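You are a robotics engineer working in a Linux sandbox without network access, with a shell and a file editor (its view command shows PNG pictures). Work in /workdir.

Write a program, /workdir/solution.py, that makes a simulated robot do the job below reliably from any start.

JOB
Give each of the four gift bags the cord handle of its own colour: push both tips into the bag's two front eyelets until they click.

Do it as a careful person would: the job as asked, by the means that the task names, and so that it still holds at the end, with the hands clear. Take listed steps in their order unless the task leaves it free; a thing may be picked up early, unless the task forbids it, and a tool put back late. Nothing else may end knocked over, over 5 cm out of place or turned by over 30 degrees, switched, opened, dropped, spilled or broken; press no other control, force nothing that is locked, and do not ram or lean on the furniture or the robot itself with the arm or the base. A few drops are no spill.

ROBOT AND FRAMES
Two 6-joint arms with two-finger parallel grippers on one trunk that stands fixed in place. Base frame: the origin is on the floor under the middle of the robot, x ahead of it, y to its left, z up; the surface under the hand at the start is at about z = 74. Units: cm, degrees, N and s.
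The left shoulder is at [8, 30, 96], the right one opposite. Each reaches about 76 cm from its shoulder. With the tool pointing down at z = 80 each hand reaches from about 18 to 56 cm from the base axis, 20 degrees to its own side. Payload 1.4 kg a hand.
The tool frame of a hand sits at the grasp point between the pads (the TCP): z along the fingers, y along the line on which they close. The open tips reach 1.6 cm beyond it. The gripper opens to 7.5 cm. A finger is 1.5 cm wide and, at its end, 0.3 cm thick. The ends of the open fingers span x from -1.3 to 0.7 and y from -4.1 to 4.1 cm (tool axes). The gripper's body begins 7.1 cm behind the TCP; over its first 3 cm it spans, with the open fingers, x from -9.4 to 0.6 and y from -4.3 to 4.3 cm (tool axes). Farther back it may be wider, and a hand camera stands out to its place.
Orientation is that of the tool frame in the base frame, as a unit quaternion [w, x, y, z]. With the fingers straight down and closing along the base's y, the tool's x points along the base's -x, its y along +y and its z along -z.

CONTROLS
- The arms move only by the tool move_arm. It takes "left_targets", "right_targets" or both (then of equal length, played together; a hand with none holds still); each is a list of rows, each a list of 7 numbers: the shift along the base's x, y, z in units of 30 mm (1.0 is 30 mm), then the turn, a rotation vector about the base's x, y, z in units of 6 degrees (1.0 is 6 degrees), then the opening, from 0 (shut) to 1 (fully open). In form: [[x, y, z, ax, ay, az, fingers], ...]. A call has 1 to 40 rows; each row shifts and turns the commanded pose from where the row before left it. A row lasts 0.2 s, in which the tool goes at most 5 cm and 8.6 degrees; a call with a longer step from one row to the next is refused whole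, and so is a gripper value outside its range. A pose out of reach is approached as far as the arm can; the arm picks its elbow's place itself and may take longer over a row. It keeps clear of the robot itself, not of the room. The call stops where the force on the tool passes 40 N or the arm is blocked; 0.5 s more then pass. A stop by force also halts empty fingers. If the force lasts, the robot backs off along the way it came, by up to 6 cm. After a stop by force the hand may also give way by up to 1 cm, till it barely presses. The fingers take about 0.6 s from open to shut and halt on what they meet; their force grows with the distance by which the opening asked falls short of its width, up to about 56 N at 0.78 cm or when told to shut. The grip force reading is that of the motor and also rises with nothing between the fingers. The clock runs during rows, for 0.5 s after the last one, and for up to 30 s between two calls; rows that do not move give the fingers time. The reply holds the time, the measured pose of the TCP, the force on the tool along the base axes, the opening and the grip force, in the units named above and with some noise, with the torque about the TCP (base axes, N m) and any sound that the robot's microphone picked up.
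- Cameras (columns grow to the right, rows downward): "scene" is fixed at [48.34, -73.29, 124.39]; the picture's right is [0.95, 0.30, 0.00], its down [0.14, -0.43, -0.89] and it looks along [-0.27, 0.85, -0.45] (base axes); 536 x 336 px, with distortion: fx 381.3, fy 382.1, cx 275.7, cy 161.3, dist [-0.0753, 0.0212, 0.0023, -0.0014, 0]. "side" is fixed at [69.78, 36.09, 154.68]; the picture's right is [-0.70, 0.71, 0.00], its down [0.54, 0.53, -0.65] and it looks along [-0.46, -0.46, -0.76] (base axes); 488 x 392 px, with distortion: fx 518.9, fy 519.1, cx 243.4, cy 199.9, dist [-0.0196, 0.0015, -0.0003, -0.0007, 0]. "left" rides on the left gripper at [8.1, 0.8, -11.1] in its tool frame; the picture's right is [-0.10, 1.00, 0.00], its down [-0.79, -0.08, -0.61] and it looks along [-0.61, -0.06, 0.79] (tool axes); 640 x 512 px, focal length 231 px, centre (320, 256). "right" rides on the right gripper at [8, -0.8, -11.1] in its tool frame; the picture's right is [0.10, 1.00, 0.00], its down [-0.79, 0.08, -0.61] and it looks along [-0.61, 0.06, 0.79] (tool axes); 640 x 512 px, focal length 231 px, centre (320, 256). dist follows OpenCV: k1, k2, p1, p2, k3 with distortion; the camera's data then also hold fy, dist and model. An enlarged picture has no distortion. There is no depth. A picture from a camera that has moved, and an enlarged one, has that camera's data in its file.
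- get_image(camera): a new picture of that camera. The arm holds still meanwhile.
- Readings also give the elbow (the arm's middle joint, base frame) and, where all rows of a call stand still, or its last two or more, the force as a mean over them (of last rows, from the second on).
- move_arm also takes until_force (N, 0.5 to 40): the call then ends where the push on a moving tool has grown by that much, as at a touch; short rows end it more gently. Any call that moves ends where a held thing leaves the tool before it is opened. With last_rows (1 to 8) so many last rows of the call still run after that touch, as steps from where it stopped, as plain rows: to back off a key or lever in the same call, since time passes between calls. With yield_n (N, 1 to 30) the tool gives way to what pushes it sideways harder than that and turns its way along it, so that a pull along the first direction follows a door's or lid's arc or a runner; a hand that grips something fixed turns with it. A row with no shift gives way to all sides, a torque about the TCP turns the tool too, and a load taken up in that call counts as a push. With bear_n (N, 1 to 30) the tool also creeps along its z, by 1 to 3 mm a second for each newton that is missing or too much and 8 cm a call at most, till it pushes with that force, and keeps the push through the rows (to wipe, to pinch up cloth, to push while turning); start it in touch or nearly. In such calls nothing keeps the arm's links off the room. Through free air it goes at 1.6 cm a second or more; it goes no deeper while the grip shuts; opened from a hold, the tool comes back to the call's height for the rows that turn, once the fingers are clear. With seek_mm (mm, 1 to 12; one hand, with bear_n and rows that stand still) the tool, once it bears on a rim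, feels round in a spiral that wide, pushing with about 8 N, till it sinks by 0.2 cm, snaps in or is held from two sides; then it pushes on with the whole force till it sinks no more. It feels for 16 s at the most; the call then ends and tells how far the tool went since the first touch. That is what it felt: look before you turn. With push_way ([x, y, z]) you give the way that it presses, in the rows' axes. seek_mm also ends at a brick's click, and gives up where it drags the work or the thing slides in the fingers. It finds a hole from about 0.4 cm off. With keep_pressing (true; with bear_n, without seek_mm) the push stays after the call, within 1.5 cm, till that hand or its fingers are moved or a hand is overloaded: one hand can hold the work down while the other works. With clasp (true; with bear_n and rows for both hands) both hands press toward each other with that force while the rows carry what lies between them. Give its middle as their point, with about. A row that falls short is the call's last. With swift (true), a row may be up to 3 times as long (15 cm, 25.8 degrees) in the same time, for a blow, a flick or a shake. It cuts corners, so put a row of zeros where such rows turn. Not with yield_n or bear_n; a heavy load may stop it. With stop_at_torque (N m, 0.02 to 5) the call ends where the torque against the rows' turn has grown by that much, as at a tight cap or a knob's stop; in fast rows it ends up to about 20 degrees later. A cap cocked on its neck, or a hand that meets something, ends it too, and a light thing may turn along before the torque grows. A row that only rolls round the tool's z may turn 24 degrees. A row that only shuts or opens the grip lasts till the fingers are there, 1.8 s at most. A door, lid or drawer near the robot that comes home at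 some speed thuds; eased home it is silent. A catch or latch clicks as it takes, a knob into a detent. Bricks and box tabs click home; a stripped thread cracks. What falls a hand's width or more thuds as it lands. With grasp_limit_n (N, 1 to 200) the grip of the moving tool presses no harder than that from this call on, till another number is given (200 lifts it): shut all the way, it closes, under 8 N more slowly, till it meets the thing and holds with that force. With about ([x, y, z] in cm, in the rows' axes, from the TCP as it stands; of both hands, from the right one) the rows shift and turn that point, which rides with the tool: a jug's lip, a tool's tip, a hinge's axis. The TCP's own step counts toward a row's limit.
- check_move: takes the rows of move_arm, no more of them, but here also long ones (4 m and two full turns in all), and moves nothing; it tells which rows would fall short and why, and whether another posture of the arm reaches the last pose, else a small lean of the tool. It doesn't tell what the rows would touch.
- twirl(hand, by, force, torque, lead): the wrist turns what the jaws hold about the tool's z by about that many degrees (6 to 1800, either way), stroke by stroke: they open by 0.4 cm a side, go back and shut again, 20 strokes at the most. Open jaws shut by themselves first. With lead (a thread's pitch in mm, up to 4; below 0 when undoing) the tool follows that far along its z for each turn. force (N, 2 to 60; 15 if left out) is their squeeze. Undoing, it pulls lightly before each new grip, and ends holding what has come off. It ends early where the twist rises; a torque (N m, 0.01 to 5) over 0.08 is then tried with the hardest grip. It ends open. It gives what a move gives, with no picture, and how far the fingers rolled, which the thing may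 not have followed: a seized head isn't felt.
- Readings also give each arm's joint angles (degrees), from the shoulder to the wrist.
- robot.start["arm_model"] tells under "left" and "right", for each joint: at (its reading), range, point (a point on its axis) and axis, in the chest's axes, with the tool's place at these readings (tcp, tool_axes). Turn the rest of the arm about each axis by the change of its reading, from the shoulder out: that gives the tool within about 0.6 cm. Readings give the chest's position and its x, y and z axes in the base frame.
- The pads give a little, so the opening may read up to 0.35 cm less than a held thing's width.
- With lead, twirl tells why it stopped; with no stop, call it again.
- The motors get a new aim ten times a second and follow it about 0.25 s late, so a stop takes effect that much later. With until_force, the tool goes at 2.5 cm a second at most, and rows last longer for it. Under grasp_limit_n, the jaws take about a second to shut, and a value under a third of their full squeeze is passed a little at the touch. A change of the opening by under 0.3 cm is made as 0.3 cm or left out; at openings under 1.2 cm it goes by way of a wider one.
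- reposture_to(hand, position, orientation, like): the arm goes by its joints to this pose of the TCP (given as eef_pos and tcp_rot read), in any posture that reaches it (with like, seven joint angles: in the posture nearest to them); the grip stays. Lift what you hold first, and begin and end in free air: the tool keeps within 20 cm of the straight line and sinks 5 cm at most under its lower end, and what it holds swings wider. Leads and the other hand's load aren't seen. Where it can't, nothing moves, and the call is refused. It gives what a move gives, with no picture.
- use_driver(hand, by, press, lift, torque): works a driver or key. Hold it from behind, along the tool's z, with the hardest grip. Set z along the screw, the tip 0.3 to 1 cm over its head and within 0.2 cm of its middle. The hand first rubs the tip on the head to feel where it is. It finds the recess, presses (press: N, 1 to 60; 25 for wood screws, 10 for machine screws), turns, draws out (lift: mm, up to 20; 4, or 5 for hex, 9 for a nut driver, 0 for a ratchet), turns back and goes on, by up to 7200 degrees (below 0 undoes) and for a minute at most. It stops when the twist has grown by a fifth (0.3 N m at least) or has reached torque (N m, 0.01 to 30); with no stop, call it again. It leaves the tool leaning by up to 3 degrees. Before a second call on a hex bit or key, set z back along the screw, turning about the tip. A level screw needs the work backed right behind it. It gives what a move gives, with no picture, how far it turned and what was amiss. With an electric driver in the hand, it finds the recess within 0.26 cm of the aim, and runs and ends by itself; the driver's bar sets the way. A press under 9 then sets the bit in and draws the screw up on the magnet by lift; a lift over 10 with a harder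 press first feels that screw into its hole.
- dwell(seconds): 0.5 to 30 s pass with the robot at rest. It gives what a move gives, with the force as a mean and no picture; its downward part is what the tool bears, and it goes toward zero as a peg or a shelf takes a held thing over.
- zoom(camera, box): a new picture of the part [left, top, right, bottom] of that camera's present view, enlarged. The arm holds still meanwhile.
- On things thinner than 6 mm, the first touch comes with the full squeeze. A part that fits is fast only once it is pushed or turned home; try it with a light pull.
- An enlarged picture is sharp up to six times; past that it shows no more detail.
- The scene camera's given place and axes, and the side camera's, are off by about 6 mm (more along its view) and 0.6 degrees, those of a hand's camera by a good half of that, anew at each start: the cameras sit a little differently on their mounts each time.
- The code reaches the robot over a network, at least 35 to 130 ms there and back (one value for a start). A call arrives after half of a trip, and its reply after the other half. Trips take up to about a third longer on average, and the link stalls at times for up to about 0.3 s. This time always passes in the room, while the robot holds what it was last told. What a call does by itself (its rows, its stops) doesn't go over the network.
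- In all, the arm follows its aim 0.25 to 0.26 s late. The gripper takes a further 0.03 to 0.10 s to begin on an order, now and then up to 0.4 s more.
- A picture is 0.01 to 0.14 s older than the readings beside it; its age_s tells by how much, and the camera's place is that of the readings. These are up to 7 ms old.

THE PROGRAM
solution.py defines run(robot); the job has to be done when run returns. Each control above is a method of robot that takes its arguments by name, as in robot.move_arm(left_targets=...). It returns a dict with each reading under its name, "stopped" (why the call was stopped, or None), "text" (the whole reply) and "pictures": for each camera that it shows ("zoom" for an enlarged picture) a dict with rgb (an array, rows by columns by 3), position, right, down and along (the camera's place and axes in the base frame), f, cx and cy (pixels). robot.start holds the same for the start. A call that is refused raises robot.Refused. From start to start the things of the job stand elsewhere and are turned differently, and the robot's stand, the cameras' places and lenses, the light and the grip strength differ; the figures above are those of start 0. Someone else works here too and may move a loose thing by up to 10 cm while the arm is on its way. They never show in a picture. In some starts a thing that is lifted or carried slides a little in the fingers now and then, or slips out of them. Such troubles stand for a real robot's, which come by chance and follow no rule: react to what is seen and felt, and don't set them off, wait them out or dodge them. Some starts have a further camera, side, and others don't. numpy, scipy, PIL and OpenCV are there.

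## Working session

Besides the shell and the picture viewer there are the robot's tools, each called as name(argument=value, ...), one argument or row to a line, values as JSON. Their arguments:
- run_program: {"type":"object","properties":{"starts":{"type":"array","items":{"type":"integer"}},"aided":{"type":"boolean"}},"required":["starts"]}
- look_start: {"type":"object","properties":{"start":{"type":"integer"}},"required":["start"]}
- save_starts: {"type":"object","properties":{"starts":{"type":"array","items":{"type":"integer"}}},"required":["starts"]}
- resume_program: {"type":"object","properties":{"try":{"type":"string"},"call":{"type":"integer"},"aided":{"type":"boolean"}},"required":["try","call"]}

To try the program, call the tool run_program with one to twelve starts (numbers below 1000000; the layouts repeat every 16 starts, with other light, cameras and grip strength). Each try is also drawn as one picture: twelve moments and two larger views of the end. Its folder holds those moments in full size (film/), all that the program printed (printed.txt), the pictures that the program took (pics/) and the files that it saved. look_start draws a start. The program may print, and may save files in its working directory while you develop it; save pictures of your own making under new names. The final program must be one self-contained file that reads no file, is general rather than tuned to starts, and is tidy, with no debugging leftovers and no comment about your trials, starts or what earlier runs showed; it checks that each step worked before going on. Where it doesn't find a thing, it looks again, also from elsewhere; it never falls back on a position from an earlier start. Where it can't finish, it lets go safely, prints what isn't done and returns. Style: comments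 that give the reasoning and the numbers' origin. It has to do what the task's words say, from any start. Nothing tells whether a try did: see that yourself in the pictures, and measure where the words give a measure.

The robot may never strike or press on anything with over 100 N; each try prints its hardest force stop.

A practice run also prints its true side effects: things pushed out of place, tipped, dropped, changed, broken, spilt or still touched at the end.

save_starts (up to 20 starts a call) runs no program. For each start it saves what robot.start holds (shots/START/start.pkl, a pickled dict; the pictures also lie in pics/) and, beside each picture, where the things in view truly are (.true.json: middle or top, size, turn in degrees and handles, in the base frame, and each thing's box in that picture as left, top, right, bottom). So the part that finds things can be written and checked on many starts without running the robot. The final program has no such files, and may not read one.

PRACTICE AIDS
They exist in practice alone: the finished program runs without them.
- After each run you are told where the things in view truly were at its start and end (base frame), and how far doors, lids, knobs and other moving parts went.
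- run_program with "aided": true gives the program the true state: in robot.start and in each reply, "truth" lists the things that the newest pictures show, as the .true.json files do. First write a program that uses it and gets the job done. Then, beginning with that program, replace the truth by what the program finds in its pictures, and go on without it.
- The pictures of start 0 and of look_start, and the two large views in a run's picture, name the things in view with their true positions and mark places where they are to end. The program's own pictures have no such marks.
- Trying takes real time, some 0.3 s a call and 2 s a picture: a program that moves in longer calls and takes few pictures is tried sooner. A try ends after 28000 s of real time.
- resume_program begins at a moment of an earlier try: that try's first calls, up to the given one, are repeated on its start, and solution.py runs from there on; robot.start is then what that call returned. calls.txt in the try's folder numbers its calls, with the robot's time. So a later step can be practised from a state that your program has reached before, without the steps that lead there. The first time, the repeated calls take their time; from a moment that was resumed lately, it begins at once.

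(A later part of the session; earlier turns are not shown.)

run_program(
  starts=[0,1,2,3],
  aided=true,
)

```text
start 0: the program ran to its end; ended at 473 s after 314 calls; force stops 0; side effects: none; picture: runs/018_start0/film.png
truly, at the start (base frame, cm): red cord handle middle [30.5, -12.9, 74.3]; red handle tip middle [36.1, -8.9, 74.6], turned -76.0 degrees; red handle tip middle [37.3, -13.7, 74.6], turned -76.0 degrees; yellow cord handle middle [27.4, 8.7, 74.3]; yellow handle tip middle [34.3, 8.7, 74.6], turned -111.0 degrees; yellow handle tip middle [32.5, 4.1, 74.6], turned -111.0 degrees; blue cord handle middle [33.6, -21.2, 74.3]; blue handle tip middle [40.4, -19.6, 74.6], turned -98.0 degrees; blue handle tip middle [39.7, -24.6, 74.6], turned -98.0 degrees; green cord handle middle [32.6, -1.6, 74.3]; green handle tip middle [38.0, 2.7, 74.6], turned -73.0 degrees; green handle tip middle [39.5, -2.1, 74.6], turned -73.0 degrees; bridge middle [39.5, 34.2, 74.6], turned -90.0 degrees; bridge middle [39.5, 39.8, 74.6], turned -90.0 degrees; feed plate middle [47.5, 26.5, 75.3], turned 0.0 degrees; bearing block middle [37.3, 46.8, 75.3], turned -90.0 degrees
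truly, at the end (base frame, cm): red cord handle middle [43.5, 10.7, 81.2]; red handle tip middle [46.3, 7.4, 85.3], turned 177.0 degrees; red handle tip middle [46.2, 12.5, 85.3], turned 84.0 degrees; yellow cord handle middle [42.9, -2.7, 81.2]; yellow handle tip middle [46.3, -5.2, 85.3], turned -90.0 degrees; yellow handle tip middle [46.2, -0.2, 85.3], turned 89.0 degrees; blue cord handle middle [44.5, 15.3, 75.5]; blue handle tip middle [43.1, 12.4, 74.6], turned -96.0 degrees; blue handle tip middle [43.1, 11.1, 74.8], turned -80.0 degrees; green cord handle middle [43.0, -27.7, 81.1]; green handle tip middle [46.3, -25.4, 85.3], turned -88.0 degrees; green handle tip middle [46.3, -30.4, 85.3], turned 86.0 degrees; bearing block middle [37.3, 46.8, 75.3], turned -90.0 degrees; bridge middle [39.5, 39.8, 74.6], turned -90.0 degrees; bridge middle [39.5, 34.2, 74.6], turned -90.0 degrees; feed plate middle [47.5, 26.5, 75.3], turned 0.0 degrees
the blue tip doesn't sit well in the fingers; looking again
the red tip doesn't sit well in the fingers; looking again
the blue tip no longer lies where it was seen; looking again
no blue tip is in reach; looking again
done {'red': [1, 0], 'yellow': [0, 1], 'green': [1, 0], 'blue': []} clock 472.9

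start 1: the program ran to its end; ended at 564 s after 367 calls; force stops 0; side effects: none; picture: runs/018_start1/film.png
truly, at the start (base frame, cm): red cord handle middle [35.9, -11.6, 74.3]; red handle tip middle [42.8, -12.0, 74.6], turned -115.0 degrees; red handle tip middle [40.6, -16.5, 74.6], turned -115.0 degrees; yellow cord handle middle [25.2, 6.7, 73.8]; yellow handle tip middle [29.0, 12.4, 74.6], turned -56.0 degrees; yellow handle tip middle [31.8, 8.3, 74.6], turned -56.0 degrees; blue cord handle middle [30.4, -26.5, 74.3]; blue handle tip middle [35.3, -21.7, 74.6], turned -66.0 degrees; blue handle tip middle [37.3, -26.2, 74.6], turned -66.0 degrees; green cord handle middle [33.3, 3.8, 74.3]; green handle tip middle [40.0, 5.7, 74.6], turned -96.0 degrees; green handle tip middle [39.5, 0.7, 74.6], turned -96.0 degrees; feed plate middle [47.5, 31.5, 75.3], turned 0.0 degrees; bridge middle [39.5, 39.2, 74.6], turned -90.0 degrees
truly, at the end (base frame, cm): red cord handle middle [42.9, 15.0, 81.3]; red handle tip middle [46.3, 12.4, 85.3], turned 88.0 degrees; red handle tip middle [46.3, 17.4, 85.3], turned -90.0 degrees; yellow cord handle middle [40.7, 4.2, 77.8]; yellow handle tip middle [46.3, 4.8, 85.3], turned 71.0 degrees; yellow handle tip middle [39.5, -0.2, 74.6], turned -90.0 degrees; blue cord handle middle [42.9, -10.7, 81.4]; blue handle tip middle [46.3, -7.8, 85.4], turned 84.0 degrees; blue handle tip middle [46.3, -12.8, 85.3], turned -89.0 degrees; green cord handle middle [43.0, -22.7, 81.1]; green handle tip middle [46.3, -20.4, 85.3], turned -89.0 degrees; green handle tip middle [46.3, -25.4, 85.2], turned 78.0 degrees; bridge middle [39.5, 39.2, 74.6], turned -90.0 degrees; bridge middle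 [39.5, 44.8, 74.6], turned -90.0 degrees; bearing block middle [37.3, 51.8, 75.3], turned -90.0 degrees; feed plate middle [47.5, 31.5, 75.3], turned 0.0 degrees
the yellow tip doesn't sit well in the fingers; looking again
the yellow tip doesn't sit well in the fingers; looking again
the left arm can't reach; looking again
done {'red': [1, 0], 'yellow': [1], 'green': [1, 0], 'blue': [0, 1]} clock 564.2

start 2: the program ran to its end; ended at 936 s after 592 calls; force stops 0; side effects: none; picture: runs/018_start2/film.png
truly, at the start (base frame, cm): red cord handle middle [34.7, -4.2, 74.3]; red handle tip middle [41.3, -2.2, 74.6], turned -94.0 degrees; red handle tip middle [40.9, -7.2, 74.6], turned -94.0 degrees; yellow cord handle middle [30.5, 21.8, 74.3]; yellow handle tip middle [37.3, 22.9, 74.6], turned -102.0 degrees; yellow handle tip middle [36.3, 18.0, 74.6], turned -102.0 degrees; blue cord handle middle [33.2, -25.7, 74.3]; blue handle tip middle [37.1, -20.0, 74.6], turned -55.0 degrees; blue handle tip middle [39.9, -24.1, 74.6], turned -55.0 degrees; green cord handle middle [33.9, 7.5, 74.3]; green handle tip middle [40.8, 6.6, 74.6], turned -119.0 degrees; green handle tip middle [38.4, 2.3, 74.6], turned -119.0 degrees; feed plate middle [47.5, 36.5, 75.3], turned 0.0 degrees
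truly, at the end (base frame, cm): red cord handle middle [40.1, 22.2, 78.0]; red handle tip middle [40.1, 17.7, 74.6], turned 90.0 degrees; red handle tip middle [46.3, 22.4, 85.3], turned -90.0 degrees; yellow cord handle middle [40.8, 5.3, 77.9]; yellow handle tip middle [40.3, 10.1, 74.6], turned 91.0 degrees; yellow handle tip middle [46.2, 4.8, 85.4], turned -91.0 degrees; blue cord handle middle [42.8, -5.3, 81.4]; blue handle tip middle [46.3, -7.8, 85.3], turned 89.0 degrees; blue handle tip middle [46.3, -2.8, 85.3], turned 93.0 degrees; green cord handle middle [42.9, -18.1, 81.3]; green handle tip middle [46.3, -15.4, 85.4], turned 70.0 degrees; green handle tip middle [46.2, -20.4, 85.3], turned -89.0 degrees; bridge middle [39.5, 44.2, 74.6], turned -90.0 degrees; feed plate middle [47.5, 36.5, 75.3], turned 0.0 degrees; side cheek middle [55.0, 45.0, 78.1], turned -90.0 degrees
the blue tip doesn't sit well in the fingers; looking again
the yellow tip doesn't sit well in the fingers; looking again
the left arm didn't get through its move; looking again
the yellow tip doesn't sit well in the fingers; looking again
the left arm didn't get through its move; looking again
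the red tip doesn't sit well in the fingers; looking again
the left arm didn't get through its move; looking again
the left arm can't reach; looking again
done {'red': [1], 'yellow': [0], 'green': [0, 1], 'blue': [0, 1]} clock 936.0

start 3: the program ran to its end; ended at 317 s after 201 calls; force stops 1, the hardest at 40 N; side effects: none; picture: runs/018_start3/film.png
truly, at the start (base frame, cm): red cord handle middle [36.6, -6.1, 74.3]; red handle tip middle [43.5, -7.0, 74.6], turned -118.0 degrees; red handle tip middle [41.1, -11.4, 74.6], turned -118.0 degrees; yellow cord handle middle [31.1, 19.0, 74.1]; yellow handle tip middle [37.5, 21.6, 74.6], turned -90.0 degrees; yellow handle tip middle [37.5, 16.6, 74.6], turned -90.0 degrees; blue cord handle middle [34.0, -17.3, 74.3]; blue handle tip middle [40.5, -15.0, 74.6], turned -91.0 degrees; blue handle tip middle [40.4, -20.0, 74.6], turned -91.0 degrees; green cord handle middle [38.9, 4.3, 74.3]; green handle tip middle [44.2, 8.7, 74.6], turned -72.0 degrees; green handle tip middle [45.8, 3.9, 74.6], turned -72.0 degrees
truly, at the end (base frame, cm): red cord handle middle [36.6, -6.1, 74.3]; red handle tip middle [43.5, -7.0, 74.6], turned -118.0 degrees; red handle tip middle [41.1, -11.4, 74.6], turned -118.0 degrees; yellow cord handle middle [39.2, 7.5, 74.4]; yellow handle tip middle [43.2, 3.2, 74.6], turned 120.0 degrees; yellow handle tip middle [44.5, 9.8, 74.6], turned -89.0 degrees; blue cord handle middle [47.9, -5.7, 81.4]; blue handle tip middle [51.3, -2.8, 85.4], turned 84.0 degrees; blue handle tip middle [51.3, -7.8, 85.3], turned -88.0 degrees; green cord handle middle [47.9, -17.9, 81.2]; green handle tip middle [51.3, -20.5, 85.3], turned 93.0 degrees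; green handle tip middle [51.3, -15.4, 85.3], turned -90.0 degrees; feed plate middle [52.5, 36.5, 75.3], turned 0.0 degrees; bridge middle [44.5, 44.2, 74.6], turned -90.0 degrees; bridge middle [44.5, 49.8, 74.6], turned -90.0 degrees; bearing block middle [42.3, 56.8, 75.3], turned -90.0 degrees
the right arm didn't get through its move; looking again
the right arm can't reach; looking again
EXC Trouble("the right arm can't reach")
done {'red': [], 'yellow': [], 'green': [1, 0], 'blue': [0, 1]} clock 316.9
```

```bash
cd /workdir; cat > tmp/nv.sh <<'E'
#!/bin/bash
# usage: nv.sh run from to [all]
f=/workdir/runs/$1/notes.txt
if [ -n "$4" ]; then awk -v a=$2 -v b=$3 '$1>=a && $1<=b' $f | grep -v " marks " | sed 's/  */ /g; s/\[ /\[/g' | cut -c1-190
else awk -v a=$2 -v b=$3 '$1>=a && $1<=b' $f | grep -v -E " (marks|move|servo|mount|shut) " | grep -v -E "snap (push|contact|standoff|hang|released)" | sed 's/  */ /g; s/\[ /\[/g' | cut -c1-200; fi
E
chmod +x tmp/nv.sh; tmp/nv.sh 018_start0 19 400; python3 tmp/inh.py '018_start[013]' | cut -c1-120
```

```text
21 hover [-0.12 0. 0.05 0.67] 0.01
32 snap laid | [-9.8 -22.5 19.1] 0 91 | [-8.1 -22.5 0.6] 183 90
34 held [-0.04 0.03 -0.08 -2.69 -2.25] 0.06
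48 snap seen [0.34 -0.08 0.08] False | [-1.1 -16.5 11.4] 2 88 | [-8.2 -21.9 0.6] 182 90
51 >> ['heard: snap'] None
58 scan -22.9 True r:(-10.2 -4.9 13),(-11.4 -0.0 15) y:(-15.0 13.2 -22),(-13.2 18.0 -20) g:(-8.7 -21.9 2) b:(-7.1 -10.5 -8),(-7.9 -15.5 -7)
58 grasp green right 0.0 [-8.68 -21.86] 2.33
61 hover [-0.28 -0.04 0.06 0.5 ] 0.01
69 held [0.02 0. -0.02 -1.29 -1.03] 0.0
83 snap seen [-0.18 0.13 -0.47] False | [-0.7 -16.4 11.3] 2 91 | [-1.7 -21.3 10.9] 182 90
87 held [-0. 0.01 0.01 -0.67 -0.25] 0.0
97 >> ['heard: snap'] None
98 snap seen [0.76 -0.03 -0.05] True | [-0.7 -16.4 11.3] 2 91 | [-0.8 -21.4 11.3] 177 91
103 grasp blue right 0.0 [-7.13 -10.52] -8.46
103 landing 0.03 [-10. -10.32] 1
106 hover [-0.1 -0.02 0.04 0.98] 0.01
115 snap laid | [-10. -10.2 18.5] 0 90 | [-8.5 -10. 0.6] 182 90
117 held [-3.02 0.07 0.33 -27.89 -3.27] 0.16
118 snap trouble the blue tip doesn't sit well in the fingers | [-5.4 -3.8 15.4] 0 114 | [-8.5 -9.9 0.6] 182 90
125 scan 4.93 True r:(-10.1 -4.9 25),(-11.4 -0.0 17) y:(-15.0 13.3 -22),(-13.2 17.9 -21) g: b:(-9.0 -9.6 2),(-7.9 5.5 -0)
125 grasp yellow left 0.1 [-13.2 17.92] -21.27
125 landing 0.0 [-10. 10.29] 0
129 hover [-0.47 -0.1 0.04 0.82] 0.0
139 snap laid | [-10. 10.2 18. ] -1 90 | [-8.4 10.5 0.6] 176 90
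141 held [-0.04 -0.02 -0.04 -1.18 0.64] 0.0
155 snap seen [0.39 0.03 -0.11] False | [-1.2 3.8 11.2] -1 93 | [-8.4 10.5 0.6] 176 90
158 >> ['heard: snap'] None
165 scan 10.29 True r:(-11.3 0.0 16),(-19.5 -5.5 146) y:(-8.9 10.6 -3) g: b:(-9.1 -9.6 1),(-7.9 5.8 1)
165 grasp yellow left 0.0 [-8.92 10.57] -2.98
168 hover [-0.38 -0.04 0.16 0.31] 0.01
174 held [-0.02 0.01 -0.09 -0.15 0.9 ] 0.0
187 snap seen [0.25 0.06 0.09] False | [-0.7 3.8 11.3] 0 92 | [-1.2 8.9 11.3] 178 90
189 >> ['heard: snap'] None
194 grasp red left 0.25 [-11.34 0.05] 16.09
194 landing 0.0 [-10. 14.89] 1
197 hover [-0.18 0.03 0.11 -1.81] 0.01
206 snap laid | [-10.5 14.6 19. ] 0 90 | [-9.2 14.1 0.6] 186 90
208 held [-0.57 -0.15 -0.23 -24.16 6.41] 0.16
219 snap seen [-0.38 0.08 0.1 ] False | [-1.6 21.5 11. ] -8 64 | [-9.3 14.8 0.6] 184 90
223 held [-4.63 1.22 3.95 17.01 4.55] 0.03
224 snap trouble the red tip doesn't sit well in the fingers | [-4.3 21.3 15.9] -6 91 | [-9.3 14.8 0.6] 184 90
231 scan 21.1 True r:(-7.2 21.6 -0),(-9.8 14.8 5) y: g: b:(-9.1 -9.6 1)
231 grasp red left 0.0 [-9.83 14.76] 4.62
231 landing 0.0 [-10. 14.9] 1
234 hover [-0.02 -0.06 -0.02 3. ] 0.1
243 snap laid | [-8.5 13.3 0.6] 229 90 | [-10.4 14.6 18.7] 177 91
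245 held [-0.18 -0.08 -0.08 -4.98 1.85] 0.07
259 snap seen [0.76 0.01 0. ] False | [-9. 13.8 0.6] 50 90 | [-1. 21.5 11.4] 190 87
260 >> ['heard: snap'] None
267 scan 14.9 True r:(-9.5 13.3 50) y: g: b:(-4.5 21.4 -12)
267 grasp red left 0.08 [-9.55 13.34] 49.77
270 hover [0.04 -0.02 0.05 -1.87] 0.05
276 held [0.06 0.07 -0.16 -6.57 -2.64] 0.06
287 snap seen [0.52 0.01 0. ] False | [-1.2 16.3 11.4] 263 87 | [-0.8 21.4 11.3] 186 88
292 >> ['heard: snap'] None
297 grasp blue right 0.91 [-4.52 21.41] -12.49
297 landing 0.0 [-10. -10.31] 1
301 hover [-1.39 -0.72 1.39 -23.89] 0.18
302 snap trouble the blue tip no longer lies where it was seen | [-3.9 21.4 0.6] -6 90 | [-3.9 20.1 0.8] 10 67
306 scan 18.89 True r: y: g: b:
308 scan 0 True r: y: g: b:(-4.1 21.1 146)
309 snap trouble no blue tip is in reach | [-3.9 21.4 0.6] -6 90 | [-3.9 20.1 0.8] 10 67
313 scan 0.27 True r: y: g: b:
018_start0 34 right green [-0.04  0.03 -0.08 -2.68 -2.25] 0.06 pin [-0.04 -0.05  0.02]
018_start0 69 right green [ 0.02  0.01 -0.02 -1.41 -1.21] 0.0 pin [ 0.02 -0.04  0.03]
018_start0 87 right green [-0.    0.02  0.01 -0.86 -0.36] 0.0 pin [-0.    0.01  0.04]
018_start0 117 right blue [ -3.01   0.07   0.33 -28.03  -3.27] 0.15 pin [-3.27 -0.05  1.36]
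018_start0 141 left yellow [-0.1  -0.07 -0.11 -5.6   2.76] 0.09 pin [-0.12  0.04  0.11]
018_start0 174 left yellow [-0.02  0.01 -0.09 -0.16  0.89] 0.0 pin [-0.02  0.04 -0.09]
018_start0 208 left red [ -0.56  -0.15  -0.21 -23.25   6.29] 0.16 pin [-0.75  0.07  0.65]
018_start0 223 left red [-4.63  1.22  3.95 17.01  4.55] 0.03 pin [-4.73  1.38  3.3 ]
018_start0 245 left red [-0.23 -0.08 -0.06 -4.85  1.92] 0.08 pin [-0.24 -0.    0.12]
018_start0 276 left red [ 0.06  0.07 -0.16 -6.57 -2.64] 0.06 pin [ 0.04 -0.03  0.09]
018_start1 33 right blue [ 0.04  0.04 -0.17 -5.97 -1.46] 0.09 pin [ 0.03 -0.01  0.06]
018_start1 60 right blue [ 0.11  0.02 -0.15 -7.79 -0.69] 0.1 pin [ 0.09 -0.    0.15]
018_start1 96 right green [ 0.07  0.03 -0.16 -4.81 -0.97] 0.08 pin [ 0.06 -0.    0.02]
018_start1 126 right green [-0.21  0.07 -0.07 -4.41 -3.49] 0.05 pin [-0.22 -0.07  0.1 ]
018_start1 144 right green [ 0.06 -0.04  0.05 -1.02  1.41] 0.0 pin [0.06 0.02 0.09]
018_start1 177 right yellow [-0.25  0.09 -0.05 -8.74 -2.33] 0.14 pin [-0.28  0.01  0.28]
018_start1 195 right yellow [-4.61 -0.59  2.34 -1.27 -0.67] 0.07 pin [-4.61 -0.61  2.39]
018_start1 220 left red [-0.01 -0.02 -0.   -1.11  0.49] 0.0 pin [-0.01  0.    0.04]
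018_start1 249 left red [-0.12 -0.08 -0.09 -6.49  2.78] 0.08 pin [-0.14  0.02  0.16]
018_start1 278 left yellow [ 0.   -0.03 -0.13 -1.72  0.96] 0.03 pin [-0.    0.01 -0.06]
018_start1 309 left yellow [  0.35   0.06  -0.47 -17.23  -2.88] 0.1 pin [ 0.24 -0.04  0.18]
018_start1 339 left yellow [-5.67 -0.03  3.4  10.11  0.04] 0.03 pin [-5.7  -0.03  3.02]
018_start1 358 left yellow [ -0.85   0.11  -0.37 -40.83   0.05] 0.17 pin [-1.39  0.11  1.07]
018_start3 34 right blue [-0.06  0.06 -0.16 -5.51 -2.48] 0.06 pin [-0.07 -0.03  0.05]
018_start3 76 right blue [-0.08  0.06 -0.27 -8.83 -2.65] 0.08 pin [-0.11 -0.04  0.07]
018_start3 115 right green [-0.02  0.02 -0.01 -0.65 -0.58] 0.0 pin [-0.02 -0.    0.02]
018_start3 144 right green [-0.24  0.08 -0.13 -7.5  -4.32] 0.08 pin [-0.27 -0.08  0.16]
018_start3 162 right green [ 0.08 -0.03  0.06  0.43  0.49] 0.03 pin [ 0.08 -0.01  0.04]
018_start3 195 right yellow [  0.87   0.05  -0.45 -18.05  -1.06] 0.1 pin [0.76 0.01 0.24]
```

View /workdir/tmp/m.png

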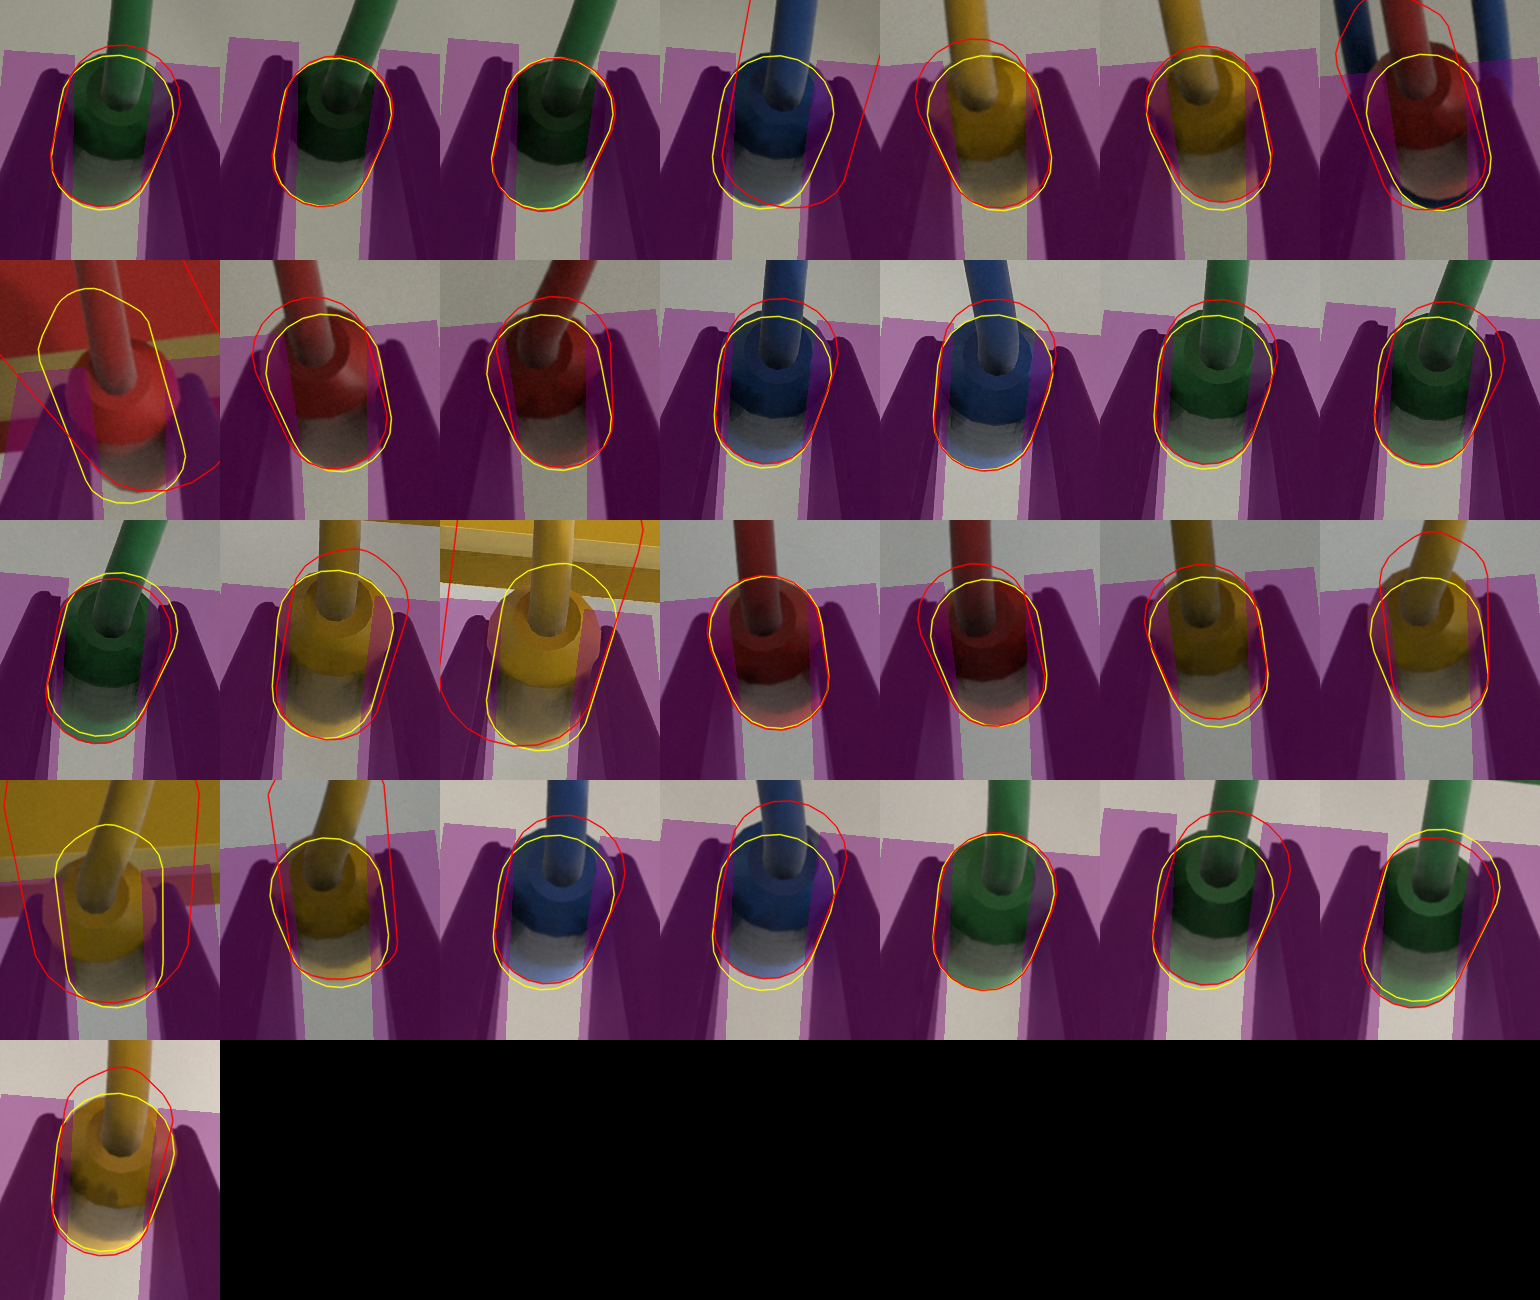

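```bash
cd /workdir; tmp/nv.sh 018_start0 69 98 all | grep -v " move "; echo; tmp/nv.sh 018_start1 160 200 | head -20; tmp/nv.sh 018_start1 355 367 all | head -20; echo;  tmp/nv.sh 018_start2 150 600 | grep -E "trouble|>> \['[^h]|seen|shift"; echo;  tmp/nv.sh 018_start3 180 210 all
```

```text
69 held [0.02 0. -0.02 -1.29 -1.03] 0.0
71 servo True [-2.43 0.3 -0.38]
72 servo True [-1.11 -0.12 0.04]
74 servo True [-0.43 0.13 -0.04]
74 snap standoff | [-0.7 -16.4 11.3] 2 91 | [-1.9 -21.3 11.2] 184 89
75 snap contact [-0.18 -0.1 -0.37] | [-0.7 -16.4 11.3] 2 91 | [-1.7 -21.3 10.9] 185 89
76 snap contact [-0.18 0.01 -0.32] | [-0.7 -16.4 11.3] 2 91 | [-1.7 -21.3 10.9] 185 89
77 snap contact [-0.16 -0.04 -0.32] | [-0.7 -16.4 11.3] 2 91 | [-1.7 -21.3 10.9] 185 89
78 snap contact [-0.11 -0.08 -0.32] | [-0.7 -16.4 11.3] 2 91 | [-1.7 -21.3 10.9] 185 89
80 snap push 3 [-0.08 0.03 -0.32] False | [-0.7 -16.4 11.3] 2 91 | [-1.7 -21.3 10.9] 184 89
81 snap push 8 [0.04 -0.1 -0.26] False | [-0.7 -16.4 11.3] 2 91 | [-1.7 -21.3 10.9] 185 89
82 snap push 13 [0.19 0.01 -0.22] False | [-0.7 -16.4 11.3] 2 91 | [-1.7 -21.3 10.9] 182 90
83 snap seen [-0.18 0.13 -0.47] False | [-0.7 -16.4 11.3] 2 91 | [-1.7 -21.3 10.9] 182 90
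87 held [-0. 0.01 0.01 -0.67 -0.25] 0.0
89 servo True [-1.55 0.01 0.1 ]
90 servo True [-0.96 -0.04 -0.06]
92 servo True [-0.47 0.01 -0.07]
92 snap standoff | [-0.7 -16.4 11.3] 2 91 | [-2. -21.4 11.2] 185 89
93 snap contact [-0.09 -0.11 -0.07] | [-0.7 -16.4 11.3] 2 91 | [-1.6 -21.4 11.3] 178 91
94 snap contact [-0.04 0.04 -0.03] | [-0.7 -16.4 11.3] 2 91 | [-1.6 -21.4 11.3] 178 91
95 snap push 3 [0.26 -0.08 0.04] False | [-0.7 -16.4 11.3] 2 91 | [-1.3 -21.4 11.3] 178 91
96 snap push 8 [0.5 0.05 0.08] False | [-0.7 -16.4 11.3] 2 91 | [-1.2 -21.4 11.3] 177 91
97 >> ['heard: snap'] None
97 snap push 13 [1.07 -0.09 0.17] True | [-0.7 -16.4 11.3] 2 91 | [-0.8 -21.4 11.3] 177 91
98 snap seen [0.76 -0.03 -0.05] True | [-0.7 -16.4 11.3] 2 91 | [-0.8 -21.4 11.3] 177 91

161 grasp yellow right 0.21 [-15.7 11.99] 33.17
161 landing 0.0 [-10. 10.3] 0
164 hover [-0.12 0.04 0.07 0.44] 0.0
175 snap laid | [-7.5 10.4 1.6] 165 25 | [-10. 10.4 18.2] 0 90
177 held [-0.26 0.09 -0.05 -8.71 -2.33] 0.14
191 snap seen [-0.4 0.05 -0.22] False | [-8.4 9.5 0.6] 202 90 | [-1.7 3.8 10.9] 6 79
195 held [-4.62 -0.59 2.35 -1.11 -0.59] 0.07
196 snap trouble the yellow tip doesn't sit well in the fingers | [-8.4 9.5 0.6] 202 90 | [-4.6 3.4 15.9] -1 105
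355 shut 1.07
356 move left [-9.19 4.12 5.69] [-0.27 0.42 -0.36 0.56 0.47 0.19] [-0.07 0.04 0.67 0.08 0.06 0.12] [1. -1. -1. 1. 1. 1.] [0.9 1.1 -2.1]
357 move left [-7.1 3.8 15.97] [0.01 0.05 -0.05 -0.22 -0.23 0.15] [-0.01 -0. 0.38 -0.65 0.15 0.06] [1. -1. 1. -1. 1. -1.] [2.4 -2.2 0. ]
358 held [-0.83 0.11 -0.38 -41.11 0.01] 0.17
359 snap trouble the left arm can't reach | [-0.7 8.8 11.3] 161 88 | [-5.4 3.6 15.5] 67 114
360 move left [-7.11 3.75 16.03] [-0.06 -0.09 0.08 -0.1 -0. -0.06] [0.13 -0.09 -0.1 0.2 0.01 0.12] [0. -0. 0.01 -0.02 0.01 -0.01] [-0.2 0.8 -0.8]
361 move left [-8.78 3.97 5.49] [0.13 -0.12 0.13 -0.25 -0.02 0.01] [-0.09 -0. -0.35 0.15 -0.16 0. ] [-1. 1. -1. 1. -1. 1.] [-2.1 1.9 0.6]
362 move left [-8.78 3.97 1.79] [0.1 -0.06 0.07 -0.21 -0.02 -0.1 ] [-0.11 -0.05 -0.07 -0.12 -0.2 -0.14] [-0.73 1. 1. -1. -1. 0.02] [-0.1 -1.8 2.2]
364 move left [-8.78 3.97 6.49] [0.06 -0.1 0.08 -0.36 -0.38 -0.02] [0.05 -0.16 0.27 -0.63 0.06 -0. ] [-0.96 -1. -1. 1. -0.2 -0.56] [-0.1 0.6 -1.6]
365 move left [-13. 4.07 17.5 ] [-0.02 -0.03 0.25 -0.42 -0.09 0.07] [-0.05 -0.4 0.07 -0.02 -0.23 0.05] [-1. 1. -1. 1. -1. 1.] [-3.5 3.2 -0.9]
366 scan 4.07 True r: y:(-8.1 3.9 -0) g: b:
367 move left [-20.91 41.9 26.98] [0.7 0.32 0.1 -0.16 0.02 -0.02] [-0.3 1.74 -1.89 0.22 -0.14 -0.31] [-1. -1. 1. 1. -1. -1.] [-0.8 -0.8 -2.5]

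166 snap seen [0.35 0.02 0.15] False | [-8.8 10.6 0.6] 152 90 | [-1.4 3.8 11.5] -1 82
204 snap seen [0.17 -0.03 -0. ] False | [-1.6 8.8 11.5] 139 72 | [-0.8 3.8 11.4] -1 88
209 snap trouble the yellow tip doesn't sit well in the fingers | [-5.1 9. 16. ] 194 97 | [-0.8 3.8 11.4] -1 88
239 snap seen [0.56 0.05 0.21] False | [-1.4 8.9 11.8] 145 73 | [-0.8 3.8 11.4] -1 88
255 >> ['stopped in row 6 (left hand): the arm was blocked; the commanded pose is now the measured one'] stopped in row 6 (left hand): the arm was blocked; the commanded pose is now the measured one
285 snap seen [0.18 -0.02 -0.01] False | [-1.6 8.8 11.5] 143 71 | [-0.8 3.8 11.4] -1 88
290 snap trouble the yellow tip doesn't sit well in the fingers | [-5.2 9. 15.9] 189 96 | [-0.8 3.8 11.4] -1 88
324 snap seen [-0.21 -0.05 -0.06] False | [-8.2 15.3 0.6] 150 90 | [-1.6 21.4 11.2] -1 88
339 snap seen [0.73 0.02 0.09] True | [-8.2 15.3 0.6] 150 90 | [-0.7 21.4 11.3] 0 90
367 snap seen [0.65 -0. 0.16] False | [-1.4 16.4 11.7] 178 74 | [-0.7 21.4 11.3] 0 89
375 >> ['stopped in row 6 (left hand): the arm was blocked; the commanded pose is now the measured one'] stopped in row 6 (left hand): the arm was blocked; the commanded pose is now the measured one
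404 snap seen [0.36 -0.02 0.09] False | [-1.4 16.3 11.6] 177 80 | [-0.7 21.4 11.3] 0 89
425 snap trouble the red tip doesn't sit well in the fingers | [-5.8 16.5 15.1] 174 74 | [-0.7 21.4 11.3] 0 89
455 snap seen [0.62 -0.21 0.21] False | [-1.7 16.2 12. ] 171 72 | [-0.7 21.4 11.3] 0 90
463 >> ['stopped in row 6 (left hand): the arm was blocked; the commanded pose is now the measured one'] stopped in row 6 (left hand): the arm was blocked; the commanded pose is now the measured one
496 snap seen [0.81 0.11 0.43] False | [-1.7 -8.6 12.3] 182 72 | [-7.7 -3.8 0.6] 263 90
497 snap trouble the left arm can't reach | [-1.7 -8.6 12.3] 182 72 | [-7.7 -3.8 0.6] 263 90
534 snap seen [0.28 0.04 0.19] False | [-1.4 -8.7 11.6] 182 81 | [-8. -4. 0.6] 238 90
580 snap seen [0.56 -0.03 0.07] False | [-0.7 -8.8 11.3] 179 89 | [-1.3 -3.9 11.5] 190 84

180 snap released | [-0.7 -21.5 11.3] 183 89 | [-0.7 -16.4 11.3] 0 91
180 grasp yellow right 0.0 [-14.97 15.62] -0.11
180 landing 0.0 [-10. 2.29] 1
181 move right [-15.75 15.62 5.49] [0.12 0.07 -0.28 -0.17 -0.22 -0.13] [-0. 0.7 -0.65 0.01 0.3 0.03] [1. 1. -1. 1. 1. 1.] [-1.6 -4.8 0.1]
183 hover [-0.15 -0.04 0.12 0.79] 0.0
184 move right [-15.9 15.56 2.81] [-0.1 -0.25 -0.38 -0.36 0.56 0.26] [-0.14 0. 0.68 -0.29 -0.46 -0.3 ] [1. 1. 1. -1. -1. -0.72] [-1.3 0.7 1.2]
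185 move right [-15.9 15.56 1.61] [-0.15 0.07 -0.14 -0.19 0.04 0.08] [0.19 0.31 -0.32 0.26 0.08 0.11] [-1. 1. 1. -1. -1. -1.] [-1.8 0.1 3.2]
186 move right [-15.9 15.56 1.61] [0.11 -0.03 -0.2 0.17 -0.22 0.09] [-0.09 -0.06 0.71 -1.05 0.05 -0.26] [1. 1. -1. 1. 0.7 0.91] [-0.9 -5.3 0.7]
187 shut 1.06
188 move right [-16.53 15.6 5.82] [0.17 0.38 0.87 1.33 -0.64 0.38] [-0.01 -1.3 0.83 -1.26 -0.12 -0.45] [1. -1. -1. 1. 1. 1.] [0.4 0. -1.8]
189 move right [-7.83 8.45 28.59] [0.09 -0.01 -1.5 -1.79 1.24 -0.06] [-0.01 2.1 -1.1 1.14 0.2 -0.1 ] [-1. -1. -1. 1. -1. -1.] [-1. -1.4 -1.7]
190 move right [-5.69 2.29 28.59] [0.03 -0.02 0.26 0.21 -0.33 -0.48] [0.04 0.02 -0.53 0.33 0.34 0.45] [-1. -1. 1. 1. 1. 1.] [2.8 3. 1.5]
190 snap hang | [-8. 5.7 5.7] 163 8 | [-4.7 3.1 27.4] 1 90
191 move right [-5.69 2.29 25.59] [-0.1 -0.19 -0.05 -0.32 0.4 0.05] [-0.1 -0.05 0.03 0.48 -0.13 -0.12] [0.32 -1. 1. -1. 1. 1. ] [4.1 4. 2.4]
192 move right [-11.69 2.29 19.59] [-0.16 -0.06 -0.21 -0.33 0.28 0.05] [0.11 0.08 0.2 0.18 0.02 0.07] [1. -1. 1. -1. 1. 1.] [3.1 2.7 0.5]
193 snap laid | [-8.7 2.1 0.6] 210 90 | [-10.2 2.7 18.8] 0 90
194 move right [-7.33 8.79 16.04] [0.22 0.39 0.59 0.77 -0.6 -0. ] [0.06 0.03 -0.93 -0.09 0.1 -0.04] [1. 1. 1. -1. 1. -1.] [-0.9 -2.1 -0.3]
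195 held [0.9 0.05 -0.46 -18.78 -1.04] 0.1
196 snap trouble the right arm can't reach | [-8.7 2.2 0.6] 210 90 | [-5.7 8.8 15.1] -1 114
197 move right [-7.54 8.39 15.45] [-0.08 0.07 -0.11 -0.02 0.16 0.26] [0.06 0.04 0.1 -0.09 -0.22 -0.07] [-0. -0.02 0.04 -0.04 -0. -0.01] [0.8 1.3 -0.3]
198 move right [-8.78 8.39 5.49] [0.09 0.07 -0.01 0.06 0.02 0.08] [-0.05 0.2 -0.34 0.04 -0.1 -0.11] [-1. 1. -1. 1. -1. 1.] [-2.9 -4.3 0.9]
199 move right [-8.78 8.39 1.79] [0.06 -0.07 -0.15 -0.23 -0.08 -0.15] [-0.02 0.26 -0.15 0.02 0.24 0.02] [-0.43 1. 1. -1. -0.85 -0.9 ] [-0.3 -0.7 1.9]
201 move right [-8.78 8.39 6.49] [0.14 0.27 0.35 0.27 -0.35 -0.21] [0.11 0.12 -0.94 0.54 0.25 0.28] [0.06 -1. -1. 1. 1. 0.45] [0.1 -1. -1.1]
201 EXC ack (most recent call last):
```

```bash
cd /workdir; cat > tmp/ct.py <<'E'
import re,sys,glob,numpy as np
def arr(s): return np.array(s.split(),float)
for f in sorted(sum([glob.glob(f'runs/{p}/notes.txt') for p in sys.argv[1:]],[])):
    cur=None
    for l in open(f):
        w=l.split()
        if len(w)<3: continue
        B=re.findall(r'\[([^\[\]]*)\]',l)
        if w[1]=='held': pitch=arr(B[0])
        if w[1]=='servo': so=arr(B[0])
        if w[1]=='snap' and w[2]=='standoff': cur=dict(n=w[0],so=so,c=[],p=[])
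        if w[1]=='snap' and w[2]=='contact': cur['c'].append(arr(B[0]))
        if w[1]=='snap' and w[2]=='seen':
            T=[arr(b) for b in B[1:]]; 
            T=[t for t in T if t[2]>9 and abs(t[0]+0.75)>0.06] or [t for t in T if t[2]>9]
            print(f.split('/')[1][-2:],cur['n'],'so',cur['so'],'c0',cur['c'][0],len(cur['c']),'c1',cur['c'][-1],'seen',arr(B[0]),'true',T[0] if T else '', 'pitch %.0f'%pitch[-1 if len(pitch)<5 else 3])
E
python3 tmp/ct.py '018*' | sed 's/  */ /g; s/\[ /\[/g'
```

```text
t0 39 so [-0.39 0.03 0.04] c0 [-0.14 -0.2 0.09] 4 c1 [-0.21 -0.06 0.08] seen [0.34 -0.08 0.08] true [-1.1 -16.5 11.4] pitch -3
t0 74 so [-0.43 0.13 -0.04] c0 [-0.18 -0.1 -0.37] 4 c1 [-0.11 -0.08 -0.32] seen [-0.18 0.13 -0.47] true [-1.7 -21.3 10.9] pitch -1
t0 92 so [-0.47 0.01 -0.07] c0 [-0.09 -0.11 -0.07] 2 c1 [-0.04 0.04 -0.03] seen [0.76 -0.03 -0.05] true [-0.7 -16.4 11.3] pitch -1
t0 146 so [-0.22 -0.23 0.06] c0 [-0.08 0.32 -0.11] 4 c1 [0.06 0.04 -0.1 ] seen [0.39 0.03 -0.11] true [-1.2 3.8 11.2] pitch -1
t0 179 so [-0.29 0.05 0.08] c0 [-0.19 0.04 0.07] 4 c1 [-0.23 0.03 0.05] seen [0.25 0.06 0.09] true [-1.2 8.9 11.3] pitch -0
t0 213 so [-0.43 0.07 0.04] c0 [-0.38 0.14 -0.01] 2 c1 [-0.4 0.04 -0.01] seen [-0.38 0.08 0.1 ] true [-1.6 21.5 11. ] pitch -24
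t0 250 so [-0.38 0. 0.02] c0 [0.16 -0. 0.09] 4 c1 [0.13 -0.03 0.08] seen [0.76 0.01 0. ] true [-1. 21.5 11.4] pitch -5
t0 281 so [-0.41 0.04 -0.01] c0 [0.03 0.15 -0. ] 2 c1 [0.06 -0.02 0.02] seen [0.52 0.01 0. ] true [-1.2 16.3 11.4] pitch -7
t1 38 so [-0.49 -0.02 -0. ] c0 [0.01 0.01 0.05] 1 c1 [0.01 0.01 0.05] seen [0.56 -0.04 0.02] true [-1.2 -8.9 11.4] pitch -6
t1 65 so [-0.2 0.1 0.06] c0 [-0.06 -0.03 -0.04] 1 c1 [-0.06 -0.03 -0.04] seen [0.41 -0.03 0.03] true [-1.3 -3.8 11.4] pitch -8
t1 101 so [-0.34 0.01 0.06] c0 [-0. 0.06 -0.11] 2 c1 [0.17 -0.06 -0.01] seen [0.86 -0.02 -0.06] true [-0.9 -16.4 11.3] pitch -5
t1 131 so [-0.35 0.01 0.07] c0 [-0.3 -0.16 0.02] 4 c1 [-0.3 -0.1 0.02] seen [-0.28 -0.04 0.02] true [-1.6 -21.4 11.3] pitch -4
t1 149 so [-0.33 -0.14 0.02] c0 [-0.23 0.09 -0.06] 2 c1 [-0.2 0.01 -0.04] seen [0.28 -0.09 -0.03] true [-1.1 -21.5 11.2] pitch -1
t1 182 so [-0.42 0.14 -0.05] c0 [-0.4 -0. -0.16] 4 c1 [-0.32 -0.01 -0.15] seen [-0.4 0.05 -0.22] true [-1.7 3.8 10.9] pitch -9
t1 225 so [-0.37 -0.1 -0.02] c0 [-0.01 0.06 0.05] 2 c1 [-0.06 0. 0.02] seen [0.74 0.02 0.01] true [-0.7 21.4 11.3] pitch -1
t1 254 so [-0.37 -0.07 0.11] c0 [-0.13 -0.05 -0.01] 1 c1 [-0.13 -0.05 -0.01] seen [0.71 0.02 0.07] true [-0.7 16.5 11.4] pitch -6
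t1 283 so [-0.55 0.01 -0.01] c0 [-0.09 0.04 0.09] 4 c1 [-0.12 0.01 0.07] seen [0.79 0.03 0.09] true [-0.7 8.8 11.3] pitch -2
t1 314 so [-0.54 0.08 -0.03] c0 [0.18 0.02 0.02] 1 c1 [0.18 0.02 0.02] seen [0.6 -0.03 0.18] true [-1.4 3.7 11.8] pitch -16
t2 37 so [-0.4 0.05 0.03] c0 [0.01 -0.03 0.08] 2 c1 [-0.02 -0.02 0.06] seen [0.35 -0.03 0.09] true [-1.1 -21.4 11.3] pitch -2
t2 67 so [-0.35 0.02 0.04] c0 [0.04 0.12 -0.07] 2 c1 [0.09 0.04 -0.05] seen [0.07 0.06 -0.08] true [-1.7 -16.3 11.4] pitch -10
t2 82 so [-0.38 -0.13 0.04] c0 [0.05 0.08 -0.02] 2 c1 [0.14 -0.05 -0.01] seen [0.81 0.01 -0. ] true [-1.1 -16.4 11.4] pitch 7
t2 115 so [-0.36 0.06 0.1 ] c0 [-0.13 0.13 -0.05] 4 c1 [-0.05 0.01 -0.06] seen [-0.11 0.01 -0.09] true [-1.7 -3.7 11.3] pitch -16
t2 157 so [-0.3 -0.16 0.14] c0 [-0.1 0.18 -0.11] 4 c1 [0.09 -0.03 0.14] seen [0.35 0.02 0.15] true [-1.4 3.8 11.5] pitch -7
t2 199 so [-0.37 0.13 -0.06] c0 [0.11 -0.01 -0.06] 1 c1 [0.11 -0.01 -0.06] seen [0.17 -0.03 -0. ] true [-1.6 8.8 11.5] pitch -17
t2 232 so [-0.4 0.03 0.07] c0 [0.04 -0.06 0.04] 3 c1 [0.01 -0. 0. ] seen [0.56 0.05 0.21] true [-1.4 8.9 11.8] pitch -17
t2 279 so [-0.26 0.03 0.08] c0 [-0.08 0.08 -0.1 ] 2 c1 [0.2 0.03 0.01] seen [0.18 -0.02 -0.01] true [-1.6 8.8 11.5] pitch -19
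t2 318 so [-0.42 -0.05 -0.02] c0 [-0.23 -0.05 -0.07] 2 c1 [-0.2 -0.01 -0.06] seen [-0.21 -0.05 -0.06] true [-1.6 21.4 11.2] pitch -1
t2 333 so [-0.4 0.14 -0.02] c0 [-0.07 -0.02 0.1 ] 2 c1 [-0.08 -0. 0.07] seen [0.73 0.02 0.09] true [-0.7 21.4 11.3] pitch -0
t2 362 so [-0.53 0.06 -0.12] c0 [-0.08 -0.01 -0.03] 1 c1 [-0.08 -0.01 -0.03] seen [0.65 -0. 0.16] true [-1.4 16.4 11.7] pitch -17
t2 399 so [-0.23 -0.14 0.11] c0 [0.01 -0.02 0.03] 1 c1 [0.01 -0.02 0.03] seen [0.36 -0.02 0.09] true [-1.4 16.3 11.6] pitch -15
t2 448 so [-0.31 -0.01 0.11] c0 [0.07 0.09 -0.01] 3 c1 [0.02 -0.04 -0.01] seen [0.62 -0.21 0.21] true [-1.7 16.2 12. ] pitch -18
t2 490 so [-0.42 -0.06 -0.06] c0 [0.23 -0.08 0.35] 2 c1 [-0.88 0.05 -0.01] seen [0.81 0.11 0.43] true [-1.7 -8.6 12.3] pitch -17
t2 525 so [-0.43 -0.1 0.03] c0 [0.05 0.01 0.19] 4 c1 [-0.49 -0.13 -0.01] seen [0.28 0.04 0.19] true [-1.4 -8.7 11.6] pitch -8
t2 571 so [-0.45 -0.04 -0.01] c0 [0.17 -0.02 0.09] 4 c1 [0.07 -0.17 -0.05] seen [0.56 -0.03 0.07] true [-1.3 -3.9 11.5] pitch -6
t3 39 so [-0.35 0.02 0.17] c0 [0.02 0.03 0.02] 1 c1 [0.02 0.03 0.02] seen [0.48 -0.04 0.07] true [-1.1 -8.9 11.4] pitch -6
t3 81 so [-0.46 -0.05 0.01] c0 [0.12 0.11 -0.01] 3 c1 [0.16 -0.01 0.03] seen [0.47 -0.04 0.04] true [-1.3 -3.9 11.5] pitch -9
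t3 120 so [-0.23 0.05 0.2 ] c0 [-0.04 -0.04 -0.07] 2 c1 [0.03 -0.01 -0.06] seen [0.88 -0.02 -0.06] true [-0.7 -16.4 11.3] pitch -1
t3 149 so [-0.46 0.11 0.01] c0 [-0.31 0.12 -0.27] 4 c1 [-0.21 0.04 -0.29] seen [-0.29 0.08 -0.34] true [-1.7 -21.3 11. ] pitch -8
t3 167 so [-0.27 0.13 0.18] c0 [-0.15 -0.07 0.01] 2 c1 [-0.14 -0.07 0.01] seen [0.32 -0.1 0.01] true [-1.2 -21.5 11.3] pitch 0
```

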